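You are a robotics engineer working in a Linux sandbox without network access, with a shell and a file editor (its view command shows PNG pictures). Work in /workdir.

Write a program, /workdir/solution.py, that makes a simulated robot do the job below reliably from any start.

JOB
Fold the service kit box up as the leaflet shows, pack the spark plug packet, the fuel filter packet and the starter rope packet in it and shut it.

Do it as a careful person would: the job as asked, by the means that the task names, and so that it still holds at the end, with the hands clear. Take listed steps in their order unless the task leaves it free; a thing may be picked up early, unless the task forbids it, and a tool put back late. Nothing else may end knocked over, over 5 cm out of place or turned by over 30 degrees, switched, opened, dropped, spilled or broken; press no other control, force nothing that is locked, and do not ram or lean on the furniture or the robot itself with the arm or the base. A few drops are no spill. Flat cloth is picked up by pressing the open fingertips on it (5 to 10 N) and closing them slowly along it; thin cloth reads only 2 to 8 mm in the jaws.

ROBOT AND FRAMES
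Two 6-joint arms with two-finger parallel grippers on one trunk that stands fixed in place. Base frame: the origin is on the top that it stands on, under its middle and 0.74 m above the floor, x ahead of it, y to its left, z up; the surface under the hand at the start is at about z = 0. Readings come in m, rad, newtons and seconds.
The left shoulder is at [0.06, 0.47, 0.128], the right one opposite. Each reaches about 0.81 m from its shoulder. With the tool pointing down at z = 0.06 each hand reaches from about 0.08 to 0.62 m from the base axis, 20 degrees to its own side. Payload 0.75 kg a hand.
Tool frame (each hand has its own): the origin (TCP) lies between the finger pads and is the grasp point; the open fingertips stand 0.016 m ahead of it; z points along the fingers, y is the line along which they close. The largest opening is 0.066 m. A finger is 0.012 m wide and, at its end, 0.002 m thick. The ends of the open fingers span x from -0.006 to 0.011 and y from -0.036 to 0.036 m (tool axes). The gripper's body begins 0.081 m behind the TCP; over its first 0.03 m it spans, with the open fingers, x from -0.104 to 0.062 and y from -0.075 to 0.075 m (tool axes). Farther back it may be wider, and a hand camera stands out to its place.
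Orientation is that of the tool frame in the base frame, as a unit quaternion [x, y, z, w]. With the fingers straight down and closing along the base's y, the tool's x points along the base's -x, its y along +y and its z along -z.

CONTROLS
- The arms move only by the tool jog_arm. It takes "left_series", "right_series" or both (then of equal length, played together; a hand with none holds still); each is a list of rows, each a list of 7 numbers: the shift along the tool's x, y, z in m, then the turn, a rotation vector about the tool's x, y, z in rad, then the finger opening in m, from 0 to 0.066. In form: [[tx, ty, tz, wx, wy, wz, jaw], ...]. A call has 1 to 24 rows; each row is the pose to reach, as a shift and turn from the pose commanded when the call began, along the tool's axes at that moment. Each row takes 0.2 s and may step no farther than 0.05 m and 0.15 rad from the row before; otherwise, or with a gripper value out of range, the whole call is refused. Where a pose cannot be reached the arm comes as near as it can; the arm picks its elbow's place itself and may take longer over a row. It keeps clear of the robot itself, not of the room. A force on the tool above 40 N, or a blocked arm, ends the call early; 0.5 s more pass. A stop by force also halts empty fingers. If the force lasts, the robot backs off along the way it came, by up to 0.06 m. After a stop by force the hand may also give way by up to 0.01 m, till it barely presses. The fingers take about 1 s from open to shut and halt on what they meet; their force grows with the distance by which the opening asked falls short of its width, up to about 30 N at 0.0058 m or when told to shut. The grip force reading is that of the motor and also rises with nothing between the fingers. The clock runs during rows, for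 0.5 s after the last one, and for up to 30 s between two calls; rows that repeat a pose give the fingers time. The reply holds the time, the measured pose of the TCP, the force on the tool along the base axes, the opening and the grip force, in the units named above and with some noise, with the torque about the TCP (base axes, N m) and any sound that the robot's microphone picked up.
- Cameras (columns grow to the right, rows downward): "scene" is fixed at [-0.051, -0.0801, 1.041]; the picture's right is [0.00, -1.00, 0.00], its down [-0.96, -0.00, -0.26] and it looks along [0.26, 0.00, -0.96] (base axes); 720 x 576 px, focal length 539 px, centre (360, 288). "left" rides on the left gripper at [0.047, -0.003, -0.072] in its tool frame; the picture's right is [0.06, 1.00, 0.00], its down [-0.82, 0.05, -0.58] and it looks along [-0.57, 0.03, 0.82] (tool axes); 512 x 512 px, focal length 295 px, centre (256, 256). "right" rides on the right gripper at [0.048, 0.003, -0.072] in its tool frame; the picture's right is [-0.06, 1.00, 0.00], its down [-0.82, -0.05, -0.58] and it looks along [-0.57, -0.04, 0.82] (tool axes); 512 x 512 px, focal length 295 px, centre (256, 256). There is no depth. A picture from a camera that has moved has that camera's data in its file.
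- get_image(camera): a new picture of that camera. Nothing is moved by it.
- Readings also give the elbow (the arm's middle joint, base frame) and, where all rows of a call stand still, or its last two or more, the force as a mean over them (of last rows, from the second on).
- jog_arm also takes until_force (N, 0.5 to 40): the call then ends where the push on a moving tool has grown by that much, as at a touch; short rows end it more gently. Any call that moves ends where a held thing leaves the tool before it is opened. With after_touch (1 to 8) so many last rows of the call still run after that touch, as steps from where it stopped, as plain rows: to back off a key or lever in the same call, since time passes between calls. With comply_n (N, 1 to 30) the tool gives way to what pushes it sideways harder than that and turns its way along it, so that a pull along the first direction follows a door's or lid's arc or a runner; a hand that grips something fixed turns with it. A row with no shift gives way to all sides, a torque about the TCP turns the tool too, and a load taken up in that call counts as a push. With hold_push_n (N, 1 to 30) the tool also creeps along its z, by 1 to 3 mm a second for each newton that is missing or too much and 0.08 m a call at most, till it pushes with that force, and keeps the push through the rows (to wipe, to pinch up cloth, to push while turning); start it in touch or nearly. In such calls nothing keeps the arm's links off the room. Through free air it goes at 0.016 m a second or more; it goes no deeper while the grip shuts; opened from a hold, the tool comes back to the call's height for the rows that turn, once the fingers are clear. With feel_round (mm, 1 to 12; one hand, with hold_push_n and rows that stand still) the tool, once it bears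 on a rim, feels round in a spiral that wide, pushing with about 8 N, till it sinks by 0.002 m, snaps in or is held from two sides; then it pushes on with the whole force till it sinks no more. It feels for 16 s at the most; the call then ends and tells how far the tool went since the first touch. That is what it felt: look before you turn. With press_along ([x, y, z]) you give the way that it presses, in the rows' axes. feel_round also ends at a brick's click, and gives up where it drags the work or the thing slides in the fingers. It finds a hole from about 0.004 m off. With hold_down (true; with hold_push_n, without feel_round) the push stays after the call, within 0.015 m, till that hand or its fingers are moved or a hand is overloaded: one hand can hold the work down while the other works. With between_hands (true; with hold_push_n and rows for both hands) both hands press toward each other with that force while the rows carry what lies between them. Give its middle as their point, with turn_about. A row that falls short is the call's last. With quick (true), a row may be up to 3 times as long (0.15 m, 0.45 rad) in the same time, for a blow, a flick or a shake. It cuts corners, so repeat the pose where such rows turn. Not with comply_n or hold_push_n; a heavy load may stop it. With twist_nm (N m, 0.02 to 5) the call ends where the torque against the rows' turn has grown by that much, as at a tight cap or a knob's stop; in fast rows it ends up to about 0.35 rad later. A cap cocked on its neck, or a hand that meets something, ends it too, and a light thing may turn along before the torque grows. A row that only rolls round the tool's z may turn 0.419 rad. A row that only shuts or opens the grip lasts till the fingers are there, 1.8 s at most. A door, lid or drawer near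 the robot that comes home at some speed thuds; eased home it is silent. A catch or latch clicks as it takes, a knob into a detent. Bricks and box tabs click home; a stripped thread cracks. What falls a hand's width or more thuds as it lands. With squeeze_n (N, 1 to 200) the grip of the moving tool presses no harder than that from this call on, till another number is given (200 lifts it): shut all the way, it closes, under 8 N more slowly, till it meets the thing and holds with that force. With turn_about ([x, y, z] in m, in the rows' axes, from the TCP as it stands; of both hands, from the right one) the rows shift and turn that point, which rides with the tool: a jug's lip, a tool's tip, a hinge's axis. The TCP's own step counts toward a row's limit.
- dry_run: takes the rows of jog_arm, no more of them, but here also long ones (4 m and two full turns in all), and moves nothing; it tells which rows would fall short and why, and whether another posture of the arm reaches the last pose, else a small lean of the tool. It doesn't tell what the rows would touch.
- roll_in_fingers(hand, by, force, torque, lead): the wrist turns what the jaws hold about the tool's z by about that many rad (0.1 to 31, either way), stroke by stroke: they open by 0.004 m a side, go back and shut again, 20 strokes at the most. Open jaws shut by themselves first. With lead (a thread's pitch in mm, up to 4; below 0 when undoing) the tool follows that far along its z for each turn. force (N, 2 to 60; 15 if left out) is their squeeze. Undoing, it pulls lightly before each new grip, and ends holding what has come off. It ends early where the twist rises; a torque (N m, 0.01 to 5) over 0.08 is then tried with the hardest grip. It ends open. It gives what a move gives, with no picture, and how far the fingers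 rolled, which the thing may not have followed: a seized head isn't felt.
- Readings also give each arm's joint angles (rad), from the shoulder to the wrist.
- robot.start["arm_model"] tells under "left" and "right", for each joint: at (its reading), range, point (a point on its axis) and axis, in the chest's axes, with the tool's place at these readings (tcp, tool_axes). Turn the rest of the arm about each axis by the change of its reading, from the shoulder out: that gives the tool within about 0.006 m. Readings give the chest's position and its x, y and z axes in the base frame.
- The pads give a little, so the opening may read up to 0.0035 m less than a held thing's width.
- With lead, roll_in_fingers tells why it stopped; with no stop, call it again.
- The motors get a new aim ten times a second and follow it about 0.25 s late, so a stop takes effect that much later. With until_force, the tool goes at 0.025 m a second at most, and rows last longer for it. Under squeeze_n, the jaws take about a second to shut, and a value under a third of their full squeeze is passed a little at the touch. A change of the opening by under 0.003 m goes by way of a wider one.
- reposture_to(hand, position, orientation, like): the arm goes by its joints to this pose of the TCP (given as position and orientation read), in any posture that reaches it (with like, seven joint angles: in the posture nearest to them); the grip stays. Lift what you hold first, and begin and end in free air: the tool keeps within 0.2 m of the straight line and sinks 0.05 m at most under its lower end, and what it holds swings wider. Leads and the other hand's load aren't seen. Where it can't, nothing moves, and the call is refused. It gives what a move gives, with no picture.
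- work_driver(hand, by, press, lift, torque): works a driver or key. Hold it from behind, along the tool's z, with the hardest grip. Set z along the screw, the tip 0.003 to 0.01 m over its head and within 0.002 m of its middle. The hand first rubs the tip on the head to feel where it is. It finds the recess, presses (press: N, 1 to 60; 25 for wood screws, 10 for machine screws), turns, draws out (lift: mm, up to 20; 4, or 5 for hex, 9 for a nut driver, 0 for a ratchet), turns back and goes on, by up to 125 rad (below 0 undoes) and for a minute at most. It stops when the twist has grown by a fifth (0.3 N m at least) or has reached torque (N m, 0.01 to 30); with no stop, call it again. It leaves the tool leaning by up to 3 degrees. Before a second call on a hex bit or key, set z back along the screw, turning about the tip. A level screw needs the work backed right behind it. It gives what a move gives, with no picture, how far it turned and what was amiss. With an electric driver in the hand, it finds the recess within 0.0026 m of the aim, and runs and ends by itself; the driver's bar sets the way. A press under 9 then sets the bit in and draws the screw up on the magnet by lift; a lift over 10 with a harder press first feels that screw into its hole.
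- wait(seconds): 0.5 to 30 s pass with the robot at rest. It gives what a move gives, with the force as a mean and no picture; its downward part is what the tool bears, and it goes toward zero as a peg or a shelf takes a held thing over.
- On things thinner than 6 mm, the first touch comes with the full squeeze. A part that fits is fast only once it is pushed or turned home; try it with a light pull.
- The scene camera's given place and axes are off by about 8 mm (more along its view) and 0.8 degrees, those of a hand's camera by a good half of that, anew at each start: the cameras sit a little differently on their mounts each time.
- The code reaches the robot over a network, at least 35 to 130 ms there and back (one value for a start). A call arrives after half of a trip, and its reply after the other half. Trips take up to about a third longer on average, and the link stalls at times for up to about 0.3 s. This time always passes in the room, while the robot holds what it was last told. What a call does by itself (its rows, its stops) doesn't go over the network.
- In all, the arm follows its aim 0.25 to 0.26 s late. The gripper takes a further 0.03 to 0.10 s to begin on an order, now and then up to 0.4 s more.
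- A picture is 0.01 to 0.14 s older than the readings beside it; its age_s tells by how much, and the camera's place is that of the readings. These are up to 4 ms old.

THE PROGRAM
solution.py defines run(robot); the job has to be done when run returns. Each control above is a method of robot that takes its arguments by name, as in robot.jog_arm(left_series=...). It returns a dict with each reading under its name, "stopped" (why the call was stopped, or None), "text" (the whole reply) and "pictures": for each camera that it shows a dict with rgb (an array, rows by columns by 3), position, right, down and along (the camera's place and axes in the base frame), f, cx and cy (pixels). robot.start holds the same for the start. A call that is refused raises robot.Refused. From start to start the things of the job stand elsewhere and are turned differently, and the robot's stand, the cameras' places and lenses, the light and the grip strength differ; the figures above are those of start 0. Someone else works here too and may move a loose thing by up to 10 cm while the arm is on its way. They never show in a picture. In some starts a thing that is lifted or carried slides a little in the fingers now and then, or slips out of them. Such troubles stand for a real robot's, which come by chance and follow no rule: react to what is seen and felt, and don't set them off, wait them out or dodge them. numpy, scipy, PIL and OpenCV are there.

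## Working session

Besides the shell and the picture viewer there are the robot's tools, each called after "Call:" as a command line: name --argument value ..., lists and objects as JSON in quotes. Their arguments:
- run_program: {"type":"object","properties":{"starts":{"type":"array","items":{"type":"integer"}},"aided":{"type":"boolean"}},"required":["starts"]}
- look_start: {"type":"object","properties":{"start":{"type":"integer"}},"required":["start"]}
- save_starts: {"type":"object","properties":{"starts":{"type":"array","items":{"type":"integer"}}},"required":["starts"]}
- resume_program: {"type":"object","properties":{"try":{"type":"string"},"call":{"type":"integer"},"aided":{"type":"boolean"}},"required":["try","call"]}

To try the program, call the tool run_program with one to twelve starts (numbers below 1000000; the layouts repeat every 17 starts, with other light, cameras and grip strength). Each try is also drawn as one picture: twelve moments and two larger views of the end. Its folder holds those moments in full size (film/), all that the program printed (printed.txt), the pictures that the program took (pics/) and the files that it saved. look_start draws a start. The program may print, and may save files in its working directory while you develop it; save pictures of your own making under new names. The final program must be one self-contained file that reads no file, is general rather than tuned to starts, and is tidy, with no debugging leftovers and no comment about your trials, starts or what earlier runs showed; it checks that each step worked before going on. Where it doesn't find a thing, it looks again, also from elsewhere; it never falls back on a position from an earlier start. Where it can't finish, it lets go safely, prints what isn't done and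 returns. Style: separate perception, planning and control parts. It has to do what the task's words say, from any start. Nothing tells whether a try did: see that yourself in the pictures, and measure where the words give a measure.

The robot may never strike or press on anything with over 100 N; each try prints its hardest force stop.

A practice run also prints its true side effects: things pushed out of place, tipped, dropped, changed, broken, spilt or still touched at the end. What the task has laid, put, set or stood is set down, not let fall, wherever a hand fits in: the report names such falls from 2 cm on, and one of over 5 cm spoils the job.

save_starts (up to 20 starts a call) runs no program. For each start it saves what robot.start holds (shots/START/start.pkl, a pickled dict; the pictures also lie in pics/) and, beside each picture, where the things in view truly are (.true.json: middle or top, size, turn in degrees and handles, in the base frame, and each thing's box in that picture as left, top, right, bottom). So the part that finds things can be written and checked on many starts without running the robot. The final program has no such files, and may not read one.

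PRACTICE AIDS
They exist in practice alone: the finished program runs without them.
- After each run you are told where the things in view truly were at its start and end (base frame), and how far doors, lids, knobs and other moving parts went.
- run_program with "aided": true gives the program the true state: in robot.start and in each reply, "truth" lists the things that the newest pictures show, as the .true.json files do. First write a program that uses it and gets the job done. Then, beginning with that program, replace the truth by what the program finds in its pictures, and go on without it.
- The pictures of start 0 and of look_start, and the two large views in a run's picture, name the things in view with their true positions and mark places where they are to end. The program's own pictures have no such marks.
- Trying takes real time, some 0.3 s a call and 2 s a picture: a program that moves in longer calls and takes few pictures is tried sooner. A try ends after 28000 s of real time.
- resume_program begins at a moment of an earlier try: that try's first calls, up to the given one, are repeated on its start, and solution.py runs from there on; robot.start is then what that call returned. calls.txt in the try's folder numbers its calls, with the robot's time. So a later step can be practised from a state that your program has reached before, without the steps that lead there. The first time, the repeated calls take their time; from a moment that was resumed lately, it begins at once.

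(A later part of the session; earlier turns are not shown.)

```bash
cd /workdir && cat src/20_perception.py
```

```text
# ======================================================================================
# Perception: the carton, and with it the errors of the arms and cameras
# ======================================================================================


class View:
    """One picture with its camera's data as given, and the maps drawn from it."""

    DIRECTIONS = 8

    def __init__(self, camera, picture, joints=None, tool=None):
        self.camera, self.joints, self.tool = camera, joints, tool
        axes = np.column_stack([picture["right"], picture["down"], picture["along"]])
        self.given = pose(picture["position"], Rotation.from_matrix(axes).as_matrix())
        self.f, self.centre = picture["f"], np.array([picture["cx"], picture["cy"]]) - 0.5
        self.rgb = np.ascontiguousarray(picture["rgb"])
        self.size = np.array(self.rgb.shape[1::-1])
        r, g, b = self.logarithms(1.5)
        brightness, tint = self.rgb.max(2), np.maximum(np.abs(r - b), 1.6 * np.abs(r - g))
        self.robot = grown(opened((brightness < 72) & (tint < 0.33) | (brightness < 120) & (tint < 0.21), 2), 3)
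        # wood, paper and robot are alike in this mix of colours, in any light; card stands out
        yellowness = 2 * g - r - b
        self.card = (yellowness > np.percentile(yellowness, 25) + 0.06) & (r - g > 0.03) & ~self.robot

    def logarithms(self, blur):
        return np.moveaxis(np.log(cv2.GaussianBlur(np.float32(self.rgb), (0, 0), blur) + 10), 2, 0)

    def edge_distances(self):
        """For each direction, the distance from each pixel to the nearest edge on card that runs across that direction."""
        r, g, b = self.logarithms(0.7)
        dx, dy = (cv2.Sobel(np.dstack([(r + g) / 2, 2 * (g - b), 0 * b]), -1, *order, scale=125) for order in ((1, 0), (0, 1)))
        edges = (cv2.Canny(np.int16(dx), np.int16(dy), 28, 55, L2gradient=True) > 0) & grown(self.card, 3)
        doubled = np.arctan2(2 * (dx * dy).sum(2), (dx * dx - dy * dy).sum(2))
        return np.array([cv2.distanceTransform(np.uint8(~(edges & (np.cos(doubled - 2 * np.pi * k / self.DIRECTIONS) > 0.72))), cv2.DIST_L2, 3)
                         for k in range(self.DIRECTIONS)], np.float16)

    def project(self, eye, points):
        """Pixels of points seen from the camera pose eye; points behind it land far outside."""
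        p = (points - eye[:3, 3]) @ eye[:3, :3]
        return np.where(p[..., 2:] > 0.01, self.f * p[..., :2] / np.maximum(p[..., 2:], 0.01) + self.centre, -1e4)

    def on_plane(self, eye, pixels, z):
        rays = lifted((np.asarray(pixels, float) - self.centre) / self.f, 1.0) @ eye[:3, :3].T
        return eye[:3, 3] + rays * (z - eye[2, 3]) / np.minimum(rays[..., 2:], -1e-3)

    def shows(self, pixels, border=3):
        return ((pixels > border) & (pixels < self.size - 1 - border)).all(-1)

    def cells(self, pixels):
        """Rows and columns of pixels, and which of them are in the picture and not on the robot."""
        columns, rows = np.moveaxis(np.clip(pixels + 0.5, 0, self.size - 1).astype(int), -1, 0)
        return rows, columns, self.shows(pixels) & ~self.robot[rows, columns]

    def votes(self, mask, pixels):
        """1 for pixels in the mask, -1 for others, and 0 for those that cannot be seen."""
        rows, columns, clear = self.cells(pixels)
        return (2.0 * mask[rows, columns] - 1) * clear

    def edge_votes(self, pixels, normals, within):
        """Like votes, for lying within so many pixels of an edge that runs across normals."""
        rows, columns, clear = self.cells(pixels)
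        directions = np.round(np.arctan2(normals[..., 1], normals[..., 0]) * self.DIRECTIONS / np.pi).astype(int) % self.DIRECTIONS
        return (1 - 1.6 * np.minimum(np.float32(self.edge_distances[directions, rows, columns]) / within, 1) ** 2) * clear

    def pose_jacobian(self, eye, points):
        """Change of each pixel with a small shift and turn of the camera along its own axes."""
        x, y, z = ((points - eye[:3, 3]) @ eye[:3, :3]).T
        x, y, o = x / z, y / z, np.zeros_like(z)
        return self.f * np.stack([np.stack([-1 / z, o, x / z, x * y, -1 - x * x, y], -1),
                                  np.stack([o, -1 / z, y / z, 1 + y * y, -x * y, -x], -1)], 1)

    def find_steps(self, pixels, normals, reach):
        """Distance along each normal to the likeliest step in colour, and how clear that step is."""
        offsets = np.arange(-reach - 1.5, reach + 1.6, 0.5)
        lines = (pixels[:, None] + offsets[:, None] * normals[:, None])[:, :, None] + np.outer([-2, 0, 2], [-1, 1]) * normals[:, None, None, ::-1]
        lines = np.float32(lines).reshape(len(pixels), -1, 2)
        colours = cv2.remap(np.float32(self.rgb), lines[..., 0], lines[..., 1], cv2.INTER_LINEAR, borderMode=cv2.BORDER_REPLICATE)
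        values = colours.reshape(len(pixels), -1, 3, 3).mean(2) @ np.array([[0.25, 0.25, 0], [0.5, 0.5, -1.2]]).T
        steps = np.linalg.norm(values[:, 2:] - values[:, :-2], axis=-1) / (values[..., 0].mean(1, keepdims=True) + 10)
        before, here, after, offsets = steps[:, :-2], steps[:, 1:-1], steps[:, 2:], offsets[2:-2]
        appeal = np.where((here >= before) & (here > after), np.minimum(here, 0.25), 0) * np.exp(-2 * (offsets / reach) ** 2)
        best = np.arange(len(pixels)), appeal.argmax(1)
        curve = np.minimum(before[best] - 2 * here[best] + after[best], -1e-6)
        return offsets[best[1]] + 0.25 * np.clip((before[best] - after[best]) / curve, -1, 1), here[best] * (appeal[best] > 0)


def grown(mask, pixels):
    return cv2.dilate(np.uint8(mask), np.ones((2 * pixels + 1,) * 2)) > 0


def opened(mask, pixels):
    return cv2.morphologyEx(np.uint8(mask), cv2.MORPH_OPEN, np.ones((2 * pixels + 1,) * 2)) > 0


def nudge(step):
    return pose(step[:3], rotation(step[3:]))


def pose_step(A, B):
    D = inverse(A) @ B
    return np.r_[D[:3, 3], rotation_vector(D[:3, :3])]


Edges = namedtuple("Edges", "points panels pixels normals weights")


def projected(view, eye, points, tangents, panels):
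    """Edge points as they lie in the picture; points that crowd together in it weigh less."""
    pixels = view.project(eye, points)
    along = view.project(eye, points + Shape.SPACING * tangents) - pixels
    return Edges(points, panels, pixels, unit(along[..., ::-1] * [1, -1]), np.minimum(np.linalg.norm(along, axis=-1) / 4, 1))


def chosen(edges, which):
    return Edges(*(column[which] for column in edges))


def _blank_lines(spacing):
    """Points on both borders of each cut edge and each crease: position, tangent, panel's number, and the side of the crease."""
    rows = []
    for number, (name, panel) in enumerate(PANELS.items()):
        lines = [(panel.cut, z, 0) for z in (0.0, CARD) if panel.cut]
        if panel.parent:
            axis = HINGE_AXES[name][:2]
            span = (panel.outline - panel.hinge[:2])[(panel.outline - panel.hinge[:2]) @ panel.outward[:2] < 0.002] @ axis
            lines += [([panel.hinge[:2] + np.outer([span.min(), span.max()], axis)], CARD / 2, side) for side in (1, -1)]
        for segments, z, side in lines:
            points, tangents = along_segments(segments, spacing)
            rows.append(np.column_stack([lifted(points, z), lifted(tangents, 0.0), np.tile([number, side], (len(points), 1))]))
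    rows = np.vstack(rows)
    return rows[:, :3], rows[:, 3:6], rows[:, 6].astype(int), rows[:, 7]


def _blank_map():
    """The number of the panel at each square millimetre of the flat blank."""
    grid = (np.stack(np.meshgrid(np.arange(600), np.arange(600), indexing="ij"), -1) - 299.5) / 1000
    numbers = np.full((600, 600), -1, np.int8)
    for number, panel in enumerate(PANELS.values()):
        numbers[inside_outline(panel.outline, grid)] = number
    return numbers


class Shape:
    """The carton at given fold angles, as a camera would see it."""

    SPACING = 0.004
    POINTS, TANGENTS, OWNERS, CREASE_SIDES = _blank_lines(SPACING)
    OUTWARD = np.array([panel.outward for panel in PANELS.values()])[OWNERS]
    MAP = _blank_map()
    GROUND = lifted(np.stack(np.meshgrid(np.arange(-0.18, 0.181, 0.012), np.arange(-0.2, 0.301, 0.012)), -1).reshape(-1, 2), 0.0)

    def __init__(self, angles):
        self.folds, self.poses = np.array([angles[name] for name in PANELS]), np.array(list(panel_poses(angles).values()))

    def hides(self, eye, points):
        """Which points have a panel between them and the camera."""
        local = (np.vstack([eye[:3, 3], points]) - self.poses[:, None, :3, 3]) @ self.poses[:, :3, :3] - CARD / 2 * EZ
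        panels, crossing = np.nonzero(local[:, :1, 2] * local[:, 1:, 2] < 0)
        a, b = local[panels, 0], local[panels, crossing + 1]
        x, y = np.clip((a + (b - a) * a[:, 2:] / (a[:, 2:] - b[:, 2:]))[:, :2] * 1000 + 300, 0, 599).astype(int).T
        return np.bincount(crossing[self.MAP[x, y] == panels], minlength=len(points)) > 0

    def edges(self, view, eye, names=PANELS):
        """The cut edges and bent creases of the named panels that the camera sees."""
        half = self.folds[self.OWNERS] / 2
        keep = np.array([name in names for name in PANELS])[self.OWNERS] & ((self.CREASE_SIDES == 0) | (np.abs(half) > 12 * DEG))
        half, sides, poses = half[keep, None], self.CREASE_SIDES[keep, None], self.poses[self.OWNERS[keep]]
        corner = CARD / 2 / np.where(sides * half > 0, np.maximum(np.cos(half), 0.5), 1)
        flat = self.POINTS[keep] + sides * corner * (self.OUTWARD[keep] * np.sin(half) + EZ * np.cos(half))
        points, tangents = (np.einsum("nij,nj->ni", poses[:, :3, :3], vectors) for vectors in (flat, self.TANGENTS[keep]))
        edges = projected(view, eye, points + poses[:, :3, 3], tangents, self.OWNERS[keep])
        edges = chosen(edges, view.cells(edges.pixels)[2])
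        return chosen(edges, ~self.hides(eye, edges.points))

    @classmethod
    def support(cls, view, eye, folds, name):
        """For each row of fold angles, how much of a panel's cut edges lies on edges in the picture."""
        own = np.flatnonzero((cls.OWNERS == NUMBERS[name]) & (cls.CREASE_SIDES == 0))[::3]
        T = panel_pose(dict(zip(PANELS, folds.T)), name)
        points, tangents = (vectors[own] @ np.swapaxes(T[:, :3, :3], 1, 2) for vectors in (cls.POINTS, cls.TANGENTS))
        edges = projected(view, eye, points + T[:, None, :3, 3], tangents, None)
        return (np.maximum(view.edge_votes(edges.pixels, edges.normals, 4), -0.1) * edges.weights).sum(1)

    def probes(self, eye):
        """Points that must show card (sign 1), and points of the table round about that must not (sign -1)."""
        faces = np.vstack([transform(T, lifted(FACE_POINTS[name], CARD / 2)) for T, name in zip(self.poses, PANELS)])
        ground = self.GROUND[~self.hides(eye, self.GROUND)]
        ground = ground[cdist(ground[:, :2], faces[::3, :2]).min(1) < 0.05]
        return np.vstack([faces, ground]), np.r_[np.ones(len(faces)), -np.ones(len(ground))]

    def levers(self, edges):
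        """How each edge point moves with each fold angle."""
        axes = np.array([T[:3, :3] @ HINGE_AXES[name] for T, name in zip(self.poses, PANELS)])
        hinges = np.array([transform(T, panel.hinge) for T, panel in zip(self.poses, PANELS.values())])
        return np.cross(axes, edges.points[:, None] - hinges) * CARRIES.T[edges.panels, :, None]


def scan_folds(sightings, angles, scans):
    """The folds that lay the edges of some panels best on those in the pictures, and whether they stand out from all others.
    sightings are views with the cameras' poses in the carton's frame; scans gives each panel's range, parents first.
    A beam search that ignores what is hidden is followed by a closer look at its best finds."""
    def votes_for(folds):
        shape, votes = Shape(dict(zip(PANELS, folds))), np.zeros(len(PANELS))
        for view, eye in sightings:
            edges = shape.edges(view, eye, moving)
            votes += np.bincount(edges.panels, view.edge_votes(edges.pixels, edges.normals, 3) * edges.weights, len(PANELS))
        return votes.sum()

    beam, scores, moving = np.array([[angles[name] for name in PANELS]]), np.zeros(1), set().union(*map(family, scans))
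    for name, (low, high) in scans.items():
        grid = np.arange(low, high, {"back wall": 1, "lid": 1, "wall top": 14}.get(name, 1.5) * DEG)
        beam, scores = np.repeat(beam, len(grid), 0), np.repeat(scores, len(grid))
        beam[:, NUMBERS[name]] = np.resize(grid, len(beam))
        own = family(name).difference(*(family(other) for other in scans if other in family(name) - {name}))
        for (view, eye), part in itertools.product(sightings, own):
            scores += np.concatenate([Shape.support(view, eye, folds, part) for folds in np.array_split(beam, 1 + len(beam) // 2000)])
        beam, scores = (column[np.argsort(-scores)[:500]] for column in (beam, scores))
    corners = np.concatenate([panel_pose(dict(zip(PANELS, beam.T)), name) @ lifted(lifted(PANELS[name].outline, 0.0), 1.0).T for name in scans], -1)
    finds = [0]
    for k in range(len(beam)):
        if len(finds) < 60 and np.abs(corners[finds] - corners[k]).max((1, 2)).min() > 0.0025:
            finds.append(k)
    votes = np.array([votes_for(beam[k]) for k in finds])
    best = finds[votes.argmax()]
    rival = np.where(np.linalg.norm(corners[finds] - corners[best], axis=1).max(1) > 0.01, votes, 0).max()
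    return {name: beam[best, NUMBERS[name]] for name in scans}, (votes.max(), rival)


def _finger_edges():
    """Outline of the open fingertips in the tool frame, running so that the picture's normals point away from them."""
    lines = [((8.5, 33, 15.5), (-1.5, 33, 15.5)), ((-2, 33, 13), (-6.8, 33, -14)), ((13.2, 43.6, -8.3), (8.7, 35, 14.3))]
    return along_segments([np.array(line[::-s]) * [1e-3, s * 1e-3, 1e-3] for s in (-1, 1) for line in lines], 0.001)


class Fit(namedtuple("Fit", "state covariance matched share")):
    """A proposed estimate, and the number and share of edge points that bear it out."""

    @property
    def good(self):
        return self.matched > 35 and self.share > 0.5


class Estimator:
    """Kalman filter over the arms' joint offsets, the cameras' mounting errors, and the carton's place and fold angles."""

    OFFSETS = {"left": slice(0, 6), "right": slice(12, 18)}
    MOUNT = {"left": slice(6, 12), "right": slice(18, 24), "scene": slice(24, 30)}
    CARTON, FOLDS = slice(30, 33), slice(33, 33 + len(PANELS))
    PICTURE_NOISE = np.r_[[0.0006] * 3, [0.0025] * 3] ** 2
    FINGER_EDGES = _finger_edges()

    def __init__(self):
        arm = [0.015, 0.012, 0.012, 0.04, 0.04, 0.04, 0.004, 0.004, 0.006, 0.007, 0.007, 0.007]
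        self.covariance = np.diag(np.array(arm + arm + [0.008, 0.008, 0.016, 0.012, 0.012, 0.012, 1, 1, 1] + [0.001] * len(PANELS)) ** 2)
        self.state = np.zeros(len(self.covariance))

    @property
    def carton(self):
        return table_pose(*self.state[self.CARTON])

    @property
    def angles(self):
        return self._angles(self.state)

    def _angles(self, state):
        return dict(zip(PANELS, state[self.FOLDS]))

    def doubt(self, name):
        """Standard deviation of a fold."""
        parts = [self.FOLDS.start + NUMBERS[part] for part in folded(name, 0)]
        return np.sqrt(self.covariance[np.ix_(parts, parts)].sum())

    def offsets(self, hand):
        return self.state[self.OFFSETS[hand]]

    def corrected(self, hand, joints, read_pose, state=None):
        """True pose of something on the hand whose pose is read as read_pose."""
        offsets = (self.state if state is None else state)[self.OFFSETS[hand]]
        return forward(hand, joints + offsets) @ inverse(forward(hand, joints)) @ read_pose

    def eye(self, view, state=None):
        """True pose of the view's camera in the base frame."""
        state = self.state if state is None else state
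        eye = view.given @ nudge(state[self.MOUNT[view.camera]])
        return eye if view.camera == "scene" else self.corrected(view.camera, view.joints, eye, state)

    def carton_eye(self, view, state):
        return inverse(table_pose(*state[self.CARTON])) @ self.eye(view, state)

    # ---- what is known without looking ----

    def _assume(self, indices, values, spreads):
        self.state[indices] = values
        self.covariance[indices, :] = self.covariance[:, indices] = 0
        self.covariance[indices, indices] = np.square(spreads)

    def place_carton(self, place, shift, turn):
        """Take a new guess at the carton's place, that uncertain and unrelated to all else."""
        self._assume(np.r_[self.CARTON], place, [shift, shift, turn])

    def expect_folds(self, angles, spread):
        for name, angle in angles.items():
            self._assume(self.FOLDS.start + NUMBERS[name], angle, spread)

    def loosen(self, shift, turn, fold=0.0):
        """The carton may have moved by about so much; a crease that has been bent may have, too."""
        folds = fold * np.where(np.abs(self.state[self.FOLDS]) > 2 * DEG, 1, 0.3) * (np.arange(len(PANELS)) > 0)
        self.covariance[30:, 30:] += np.diag(np.r_[shift, shift, turn, folds] ** 2)

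    # ---- what the pictures tell ----

    def _eye_jacobian(self, predict, view, state):
        eye, H = predict(view, state), np.zeros((6, len(state)))
        for k in np.r_[self.OFFSETS.get(view.camera, slice(0, 0)), self.MOUNT[view.camera], self.CARTON]:
            H[:, k] = pose_step(eye, predict(view, state + 1e-5 * (np.arange(len(state)) == k))) / 1e-5
        return H

    def _aligned(self, view, predict, points, telling, score):
        """The state that best lays a model on the picture, by a narrowing random search over what is uncertain of the camera's pose.
        score rates many tries at the pixels of points, given their blur; telling are those that the search is laid out for."""
        eye, draw, size = predict(view, self.state), np.random.default_rng(0), len(self.state)
        root = np.linalg.cholesky(self.covariance + 1e-12 * np.eye(size))
        eye_moves = self._eye_jacobian(predict, view, self.state) @ root
        ways = np.linalg.svd((view.pose_jacobian(eye, telling) @ eye_moves).reshape(-1, size), full_matrices=False)[2][:6]
        moves, pixels = view.pose_jacobian(eye, points) @ eye_moves @ ways.T, view.project(eye, points)
        best, scatter = np.zeros(6), np.eye(6) * 2.0
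        for _ in range(8):
            tries = np.vstack([best, draw.multivariate_normal(best, scatter, 400)])
            shifts = np.einsum("nij,kj->kni", moves, tries, optimize=True)
            blur = np.sqrt(np.median(shifts.var(0).sum(-1)))
            elite = tries[np.argsort((tries ** 2).sum(1) - score(pixels + shifts, blur))[:30]]
            best, scatter = elite[0], np.cov(elite.T) + 0.05 * scatter
            if blur < 2:
                break
        return self.state + root @ ways.T @ best

    def _refined(self, view, state, predict, edges_of):
        """Iterated Kalman update from the distances between the model's edges and the picture's, which has a small error
        of its own in the camera's pose."""
        n, jacobian = len(state), self._eye_jacobian(predict, view, state)
        x, mean, prior = np.r_[state, np.zeros(6)], np.r_[self.state, np.zeros(6)], np.diag(np.r_[np.zeros(n), 1 / self.PICTURE_NOISE])
        prior[:n, :n] = np.linalg.inv(self.covariance)
        for reach in (6, 4, 3, 3, 2.5, 2.5):
            eye = predict(view, x[:n]) @ nudge(x[n:])
            edges, levers = edges_of(eye, x[:n])
            if not len(edges.points):
                return Fit(self.state, self.covariance, 0, 0)
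            misses, clearness = view.find_steps(edges.pixels, edges.normals, reach)
            own = np.einsum("ni,nij->nj", edges.normals, view.pose_jacobian(eye, edges.points))
            J = np.hstack([own @ jacobian, own])
            J[:, self.FOLDS] = -np.einsum("nj,nkj->nk", own[:, :3], levers @ eye[:3, :3])
            found = edges.weights * np.clip(clearness / 0.05 - 0.8, 0, 1)
            weights = 0.15 * found / (max(0.6, reach / 3) ** 2 + misses ** 2)
            information = prior + J.T @ (J * weights[:, None])
            x = x + np.linalg.solve(information, prior @ (mean - x) + J.T @ (weights * misses))
        matched = found @ (np.abs(misses) < 1)
        return Fit(x[:n], np.linalg.inv(information)[:n, :n], matched, matched / (edges.weights.sum() + 1))

    def fit_fingers(self, view):
        """What the outline of the open fingertips tells of a hand camera's mounting."""
        def predict(view, state):
            return inverse(view.tool) @ view.given @ nudge(state[self.MOUNT[view.camera]])

        def edges_of(eye, state):
            edges = projected(view, eye, *self.FINGER_EDGES, np.zeros(len(self.FINGER_EDGES[0])))
            return edges, np.zeros((len(edges.points), len(PANELS), 3))

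        def score(pixels, blur):
            outside, inside = (light[view.cells(pixels + side * np.clip(blur / 2, 2.5, 9) * edges.normals)[:2]] for side in (1, -1))
            return np.clip((outside - inside) / 0.35, -1, 1).sum(-1)

        edges, light = edges_of(predict(view, self.state), None)[0], np.minimum(view.logarithms(1.0)[0], np.log(130))
        return self._refined(view, self._aligned(view, predict, edges.points, edges.points, score), predict, edges_of)

    def fit_carton(self, view, unknown=()):
        """What the view would make of the estimate, going by all panels but the unknown ones and those that hang on them."""
        def edges_of(eye, state):
            shape = Shape(self._angles(state))
            edges = shape.edges(view, eye, set(PANELS).difference(*map(family, unknown)))
            return edges, shape.levers(edges)

        def score(pixels, blur):
            return (view.edge_votes(pixels[:, :len(steady.points)], steady.normals, max(2.0, 0.3 * blur)) @ steady.weights
                    + 0.5 * view.votes(view.card, pixels[:, len(steady.points):]) @ signs)

        eye = self.carton_eye(view, self.state)
        steady, (probes, signs) = edges_of(eye, self.state)[0], Shape(self.angles).probes(eye)
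        inside = view.shows(view.project(eye, probes), -40)
        steady = chosen(steady, slice(None, None, 1 + len(steady.points) // 250))
        probes, signs = (column[inside][::1 + inside.sum() // 350] for column in (probes, signs))
        state = self.state if len(steady.points) < 12 else self._aligned(
            view, self.carton_eye, np.vstack([steady.points, probes]), steady.points, score)
        return self._refined(view, state, self.carton_eye, edges_of)

    def sensitivity(self, view, tool, name):
        """By how many pixels, all told, a panel's edges would move with its fold, were the view's camera riding on the pose tool."""
        eye, shape = inverse(self.carton) @ tool @ inverse(view.tool) @ view.given, Shape(self.angles)
        edges = shape.edges(view, eye, {name})
        moves = np.einsum("nij,nj->ni", view.pose_jacobian(eye, edges.points)[..., :3], shape.levers(edges)[:, NUMBERS[name]] @ eye[:3, :3])
        return np.sqrt(edges.weights @ (moves * edges.normals).sum(1) ** 2)

    def accept(self, fit):
        self.state, self.covariance = fit.state, (fit.covariance + fit.covariance.T) / 2
```

```bash
cd /workdir && cat src/25_things.py && cat src/50_servo.py
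```

```text
# ======================================================================================
# Perception: where things are on the table
# ======================================================================================

ROUGH = 0.04      # the doubt about the place of a thing that was only glimpsed


def place_scores(places, view, eye, mask, probes, signs):
    """For each place (x, y, yaw) of a thing, how well the mask holds its probes of sign 1 and shuns those of sign -1."""
    parts = np.array_split(table_pose(*places.T), 1 + len(places) * len(probes) // 200000)
    return np.concatenate([view.votes(mask, view.project(eye, probes @ np.swapaxes(T[:, :3, :3], 1, 2) + T[:, None, :3, 3])) @ signs
                           for T in parts])


def likely_places(score, low, high, count):
    """The few best places between low and high that differ clearly, each found on a grid and then narrowed down."""
    spacing, draw, found = np.array([0.02, 0.02, 9 * DEG]), np.random.default_rng(0), []
    grid = np.stack(np.meshgrid(*map(np.arange, low, high, spacing)), -1).reshape(-1, 3)
    scores = score(grid)
    for _ in range(count):
        best = grid[scores.argmax()]
        scores[(np.hypot(*(grid - best)[:, :2].T) < 0.05) & (np.abs(wrap(grid[:, 2] - best[2])) < 25 * DEG)] = -np.inf
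        for spread in (0.7, 0.4, 0.2):
            tries = best + spread * spacing * draw.standard_normal((200, 3))
            best = tries[np.argsort(-score(tries))[:8]].mean(0)
        found.append(best)
    return found


def seek_carton(estimator, view, low, high):
    """The best fit of the carton, folded as believed, anywhere between the places low and high."""
    eye, fits = estimator.eye(view), []
    probes, signs = (column[::3] for column in Shape(estimator.angles).probes(inverse(estimator.carton) @ eye))
    for place in likely_places(lambda places: place_scores(places, view, eye, view.card, probes, signs), low, high, 4):
        trial = copy.deepcopy(estimator)
        trial.place_carton(place, 0.012, 4 * DEG)
        fits.append(trial.fit_carton(view))
    return max(fits, key=lambda fit: fit.matched * fit.share)


def find_leaflet(estimator, views):
    """The leaflet's place, or None: a bright board that leans away from the robot."""
    width, depth, height = LEAFLET
    slope, probes, signs = np.hypot(LEAFLET_LEAN, height), [], []
    for beyond in (-0.04, -0.015, -0.005, 0.005, 0.015, 0.04):
        corners = np.array([(-1, -1), (1, -1), (1, 1), (-1, 1)]) * (np.array([width, slope]) / 2 + beyond)
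        u, v = along_segments(zip(corners, np.roll(corners, -1, 0)), 0.03)[0].T
        probes.append(np.column_stack([u, LEAFLET_LEAN * (v / slope + 0.5) - depth / 2, np.maximum(height * (v / slope + 0.5), 0)]))
        signs.append(np.full(len(u), -np.sign(beyond)))
    probes, signs, masks = np.vstack(probes), np.concatenate(signs), []
    for view in views:
        light = view.rgb.min(2)
        masks.append(~opened(light < max(0.7 * np.percentile(light, 99), 125), 3))

    def score(places):
        return sum(place_scores(places, view, estimator.eye(view), mask, probes, signs) for view, mask in zip(views, masks))

    place = max(likely_places(score, (0.3, -0.6, -126 * DEG), (0.7, 0.4, -50 * DEG), 2), key=lambda place: score(place[None]))
    return place if score(place[None])[0] > 40 else None


def colour_masks(view):
    r, g, b = view.logarithms(0.7)
    return {"spark plug": (r - g > 0.6) & (g - b < 0.3), "starter rope": (g - r > 0.16) & (g - b > 0.05),
            "fuel filter": (b - r > 0.3) & (b - g > 0.15), "yellow": (g - b > 0.85) & (r - g < 0.45)}


def blobs(mask, joined=0):
    """The pixels of each patch of the mask; patches so few pixels apart count as one."""
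    count, labels = cv2.connectedComponents(np.uint8(grown(mask, joined)))
    pixels = np.argwhere(mask)
    owners = labels[tuple(pixels.T)]
    return [pixels[owners == k][:, ::-1] for k in np.flatnonzero(np.bincount(owners, minlength=count) >= 12)]


def on_table(point):
    return -0.07 < point[0] < 0.8 and -0.58 < point[1] < 0.8


def fit_cuboid(view, eye, pixels, size):
    """The place at which a cuboid on the table has the outline of these pixels, and by how much (m) that misses."""
    bearings = np.arange(16) * np.pi / 8
    directions = np.array([np.cos(bearings), np.sin(bearings)])
    outline, middle = (pixels @ directions).max(0) + 0.5, view.on_plane(eye, pixels.mean(0), size[2] / 2)
    corners, scale = cuboid_corners(size), np.linalg.norm(middle - eye[:3, 3]) / view.f

    def misses(place):
        return ((view.project(eye, transform(table_pose(*place), corners)) @ directions).max(0) - outline) * scale

    fit = min((least_squares(misses, [*middle[:2], yaw], x_scale=[0.01, 0.01, 0.3], max_nfev=15) for yaw in np.arange(4) * np.pi / 4),
              key=lambda fit: fit.cost)
    return fit.x, np.sqrt(np.mean(fit.fun ** 2)) - 0.6 * scale


def with_white_band(view, colour, seed, reach):
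    """The pixels of the patch of this colour, and of white, that hangs together with the seed pixels."""
    low = np.maximum(seed.min(0) - reach, 0)
    window = tuple(slice(a, b + reach + 1) for a, b in zip(low[::-1], seed.max(0)[::-1]))
    r, _, b = view.logarithms(0.7)[(slice(None), *window)]
    ground = ~colour[window] & ~view.robot[window]
    white = ground.any() and (r - b < np.percentile((r - b)[ground], 70) - 0.15) & (b > np.percentile(b[ground], 30) + 0.2)
    mask = colour[window] | white
    labels = cv2.connectedComponents(np.uint8(grown(mask, 1)))[1]
    return np.argwhere(mask & (labels == labels[tuple((seed[0] - low)[::-1])]))[:, ::-1] + low


def find_packets(view, eye):
    """The packets in the picture; one that does not show its whole outline gets only a rough place."""
    found, masks = {}, colour_masks(view)
    for name, (length, width, height) in PACKETS.items():
        patches = [(pixels, view.on_plane(eye, pixels, height)) for pixels in blobs(masks[name])]
        patches = [(pixels, points.mean(0)) for pixels, points in patches if on_table(points.mean(0))]
        for seed, middle in sorted(patches, key=lambda patch: len(patch[0]))[-3:]:
            distance = np.linalg.norm(middle - eye[:3, 3])
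            coloured = np.vstack([pixels for pixels, point in patches if np.linalg.norm(point - middle) < 0.042])
            if not 0.03 < max(cv2.minAreaRect(np.float32(coloured))[1]) * distance / view.f < 0.13:
                continue
            guesses = [Packet(np.r_[middle[:2], 0], PACKETS[name], ROUGH)]
            for pixels in (coloured, with_white_band(view, masks[name], seed, int(0.035 * view.f / distance))):
                for size, odd in (((length, width, height), 0), ((length, height, width), 0.001)):
                    place, miss = fit_cuboid(view, eye, pixels, size)
                    if miss + odd < 0.002 and view.shows(pixels, 1).all():
                        guesses.append(Packet(place, size, max(miss, 0) + odd + 0.012 * distance ** 2 / (eye[2, 3] + 0.02)))
            found[name] = min(guesses + [found.get(name, guesses[0])], key=lambda packet: packet.doubt)
    return found


def find_trinkets(view, eye):
    """Where small bright things stand on the table."""
    masks, places = colour_masks(view), []
    for pixels in blobs(masks["spark plug"] | masks["yellow"], 2):
        points = view.on_plane(eye, pixels, 0.008)
        if on_table(points.mean(0)) and 0.002 < np.linalg.norm(points.std(0)) < 0.012 and view.shows(pixels, 1).all():
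            places.append(points.mean(0)[:2])
    return places


# ======================================================================================
# Control: the arms
# ======================================================================================


class Trouble(Exception):
    """A step did not work."""


class NoWay(Trouble):
    """A free move was not made, for want of room."""


class Moved(Trouble):
    """The carton is not where the step was planned for."""


class Stuck(Exception):
    """Trying again is of no use."""


class Arm:
    """One arm's latest readings, its last command, and a learnt model of how it trails commands."""

    def __init__(self, hand):
        self.hand = hand
        self.command, self.jaw_command = None, JAW_OPEN
        self.exact = False              # whether the command is known, not guessed
        self.heading = np.zeros(6)
        self.aim = None                 # the last waypoint that was asked for
        # per joint: lag by friction (rad) and sag per unit of gravity torque (rad per N m)
        self.trail = np.array([[2.4, 0], [17.5, -3.6], [7, -1.9], [2, -20], [3, -16], [4, 0]]) / 1000
        self.trail_spread = np.array([np.diag([a, b]) ** 2.0 for a, b in
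                                      np.array([[1, 0], [3, 0.5], [2, 0.5], [1, 8], [1, 6], [1.5, 0]]) / 1000])

    def read(self, reply):
        self.read_pose = pose(reply[self.hand + "_position"],
                              Rotation.from_quat(reply[self.hand + "_orientation"]).as_matrix())
        self.read_joints = np.delete(reply[self.hand + "_joint angles"], 2)
        self.jaw = reply[self.hand + "_grip_width"]
        self.force = np.array(reply[self.hand + "_contact_force"])

    def lead(self, joints, heading):
        """How far the command must lie beyond joints for the arm to get there."""
        return self.trail[:, 0] * heading + self.trail[:, 1] * gravity_torque(self.hand, joints)

    def learn(self, moving):
        """Refine the trailing model, or else the guess at the command, from where the joints that were moving have come to rest."""
        lag = solve_joints(self.hand, self.command) - self.read_joints
        if not self.exact:
            self.command = forward(self.hand, self.read_joints + np.where(moving, self.lead(self.read_joints, self.heading), lag))
            return
        for j, terms in enumerate(np.column_stack([self.heading, gravity_torque(self.hand, self.read_joints)])):
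            if moving[j]:
                gain = self.trail_spread[j] @ terms / (terms @ self.trail_spread[j] @ terms + 0.002 ** 2)
                self.trail[j] += gain * np.clip(lag[j] - terms @ self.trail[j], -0.006, 0.006)
                self.trail_spread[j] -= np.outer(gain, terms @ self.trail_spread[j])


class Servo:
    """Moves the true tool poses along given paths, allowing for joint offsets, friction and sag."""

    ROWS = 24
    SAFE_READING = 34       # N; the robot stops at 40

    def __init__(self, robot, estimator):
        self.robot, self.estimator = robot, estimator
        self.arms = {hand: Arm(hand) for hand in HANDS}
        self.clicks = 0
        self.carrying = False       # otherwise it is no harm when card slides out of the fingers
        self._read(robot.start)
        for hand in HANDS:
            self.guess_command(hand)

    def _read(self, reply):
        self.reply = reply
        self.clicks += str(reply.get("heard")).count("click")
        for arm in self.arms.values():
            arm.read(reply)

    def guess_command(self, hand):
        """The command of an arm that was told to stay where it was, and has since sagged until friction held it."""
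        arm = self.arms[hand]
        sag = arm.lead(arm.read_joints, 0)
        lead = np.sign(sag) * np.maximum(np.abs(sag) - arm.trail[:, 0], 0)
        arm.command, arm.exact = forward(hand, arm.read_joints + lead), False

    def joints(self, hand):
        return solve_joints(hand, self.tool(hand))

    def tool(self, hand):
        arm = self.arms[hand]
        return self.estimator.corrected(hand, arm.read_joints, arm.read_pose)

    def view(self, camera, picture=None):
        picture = picture or self.robot.get_image(camera=camera)["pictures"][camera]
        if camera == "scene":
            return View(camera, picture)
        arm = self.arms[camera]
        return View(camera, picture, arm.read_joints, arm.read_pose)

    def wait(self, seconds):
        self._read(self.robot.wait(seconds=seconds))

    def synchronise(self, hand):
        """Rows count from the commanded pose, which a stop leaves unknown; naming a pose outright, in free air, mends that."""
        arm = self.arms[hand]
        if arm.exact:
            return
        self.guess_command(hand)
        T = raised(arm.command, 0.004)
        try:
            self._read(self.robot.reposture_to(hand=hand, position=T[:3, 3].tolist(), like=np.insert(arm.read_joints, 2, 0).tolist(),
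                                               orientation=Rotation.from_matrix(T[:3, :3]).as_quat().tolist()))
            arm.command, arm.exact = T, True
        except self.robot.Refused:
            pass

    def _targets(self, hand, path, onward):
        """Commanded poses, jaw openings and joint headings that make the arm pass through path."""
        arm, offsets, rows = self.arms[hand], self.estimator.offsets(hand), []
        before = anchor = solve_joints(hand, arm.aim.pose) - offsets if onward else arm.read_joints
        heading = arm.heading
        for joints, jaw, force in path:
            yielding, joints = joint_yield(hand, joints, force), joints - offsets
            change = joints - anchor
            moving = np.abs(change) > 0.0012
            heading, anchor = np.where(moving, np.sign(change), heading), np.where(moving, joints, anchor)
            if np.abs(joints - before).max() < 1e-5:
                heading = np.where(np.abs(yielding) > 0.002, np.sign(yielding), heading)
            if force.any():
                shares = np.linspace(1, 0.3, 15)
                readings = np.linalg.norm(np.outer(shares, force) + friction_force(hand, joints, heading), axis=1)
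                yielding = yielding * shares[np.argmin(np.maximum(readings, self.SAFE_READING))]
            rows.append((forward(hand, joints + arm.lead(joints, heading) + yielding), jaw, heading, np.abs(change) > 0.004))
            before = joints
        return rows

    def _play(self, targets, options):
        """Send the targets, cut into rows of allowed length, in as few calls as may be."""
        commands, rows = {hand: self.arms[hand].command for hand in targets}, []
        for k in range(max(map(len, targets.values()))):
            due = {hand: path[min(k, len(path) - 1)] for hand, path in targets.items()}
            steps = np.array([pose_step(commands[hand], due[hand][0]) for hand in due])
            parts = int((np.linalg.norm(steps.reshape(-1, 2, 3), axis=2) / [0.048, 0.145]).max()) + 1
            rows += [{hand: (blend(commands[hand], target[0], (i + 1) / parts), *target[1:3]) for hand, target in due.items()}
                     for i in range(parts)]
            commands = {hand: target[0] for hand, target in due.items()}
        while rows:
            batch, rows = rows[:self.ROWS], rows[self.ROWS:]
            self._read(self.robot.jog_arm(**options, **{
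                hand + "_series": [[*pose_step(self.arms[hand].command, row[hand][0]).tolist(), float(row[hand][1])] for row in batch]
                for hand in targets}))
            for hand, row in batch[-1].items():
                self.arms[hand].command, self.arms[hand].jaw_command, self.arms[hand].heading = row
            stop = self.reply["stopped"] or next((key for key in self.reply if "out of reach" in key), None)
            if stop:
                for hand in targets:
                    self.guess_command(hand)
                if "left the tool" not in stop or self.carrying:
                    raise Trouble("the arm %s" % stop)
                rows = batch[min(int(re.search(r"row (\d+)", stop).group(1)), len(batch)) - 1:] + rows

    def follow(self, paths, free=False, onward=False, **options):
        """Play {hand: [(true joint angles, jaw, force to exert), ...]}, one entry a row; free says that nothing is touched."""
        targets = {hand: self._targets(hand, path, onward) for hand, path in paths.items()}
        for hand, path in paths.items():
            self.arms[hand].aim = Waypoint(forward(hand, path[-1][0]), *path[-1][1:])
        self._play(targets, options)
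        if free:
            for hand, rows in targets.items():
                self.arms[hand].learn(rows[-1][3])

    def straight(self, hand, waypoints, step=0.02, turn=0.1, start=None):
        """Rows along straight tool moves through waypoints."""
        last, path = start or Waypoint(self.tool(hand), self.arms[hand].jaw_command), []
        for point in waypoints:
            point = Waypoint(*point)
            point = point._replace(jaw=last.jaw if point.jaw is None else point.jaw)
            move = pose_step(last.pose, point.pose)
            n = max(1, int(np.ceil(max(np.linalg.norm(move[:3]) / step, np.linalg.norm(move[3:]) / turn,
                                       abs(point.jaw - last.jaw) / 0.012, np.linalg.norm(point.force - last.force) / 6))))
            path += [(solve_joints(hand, blend(last.pose, point.pose, t)), last.jaw + t * (point.jaw - last.jaw),
                      last.force + t * (point.force - last.force)) for t in np.arange(1, n + 1) / n]
            last = point
        return path

    def move(self, hand, waypoints, step=0.02, turn=0.1, free=False, onward=False, braced=False, **options):
        """onward goes on from the last waypoint, not from where the tool is; braced has the other hand, which is
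        pressing down, push against this one's sideways forces."""
        paths = {hand: self.straight(hand, waypoints, step, turn, self.arms[hand].aim if onward else None)}
        if braced:
            T, jaw, _ = self.arms[OTHER[hand]].aim
            paths[OTHER[hand]] = [(solve_joints(OTHER[hand], T), jaw, bracing(force)) for _, _, force in paths[hand]]
        self.follow(paths, free, onward, **options)

    def grip(self, hand, jaw, **options):
        arm = self.arms[hand]
        self._play({hand: [(arm.command, jaw, arm.heading)] * 2}, options)
```

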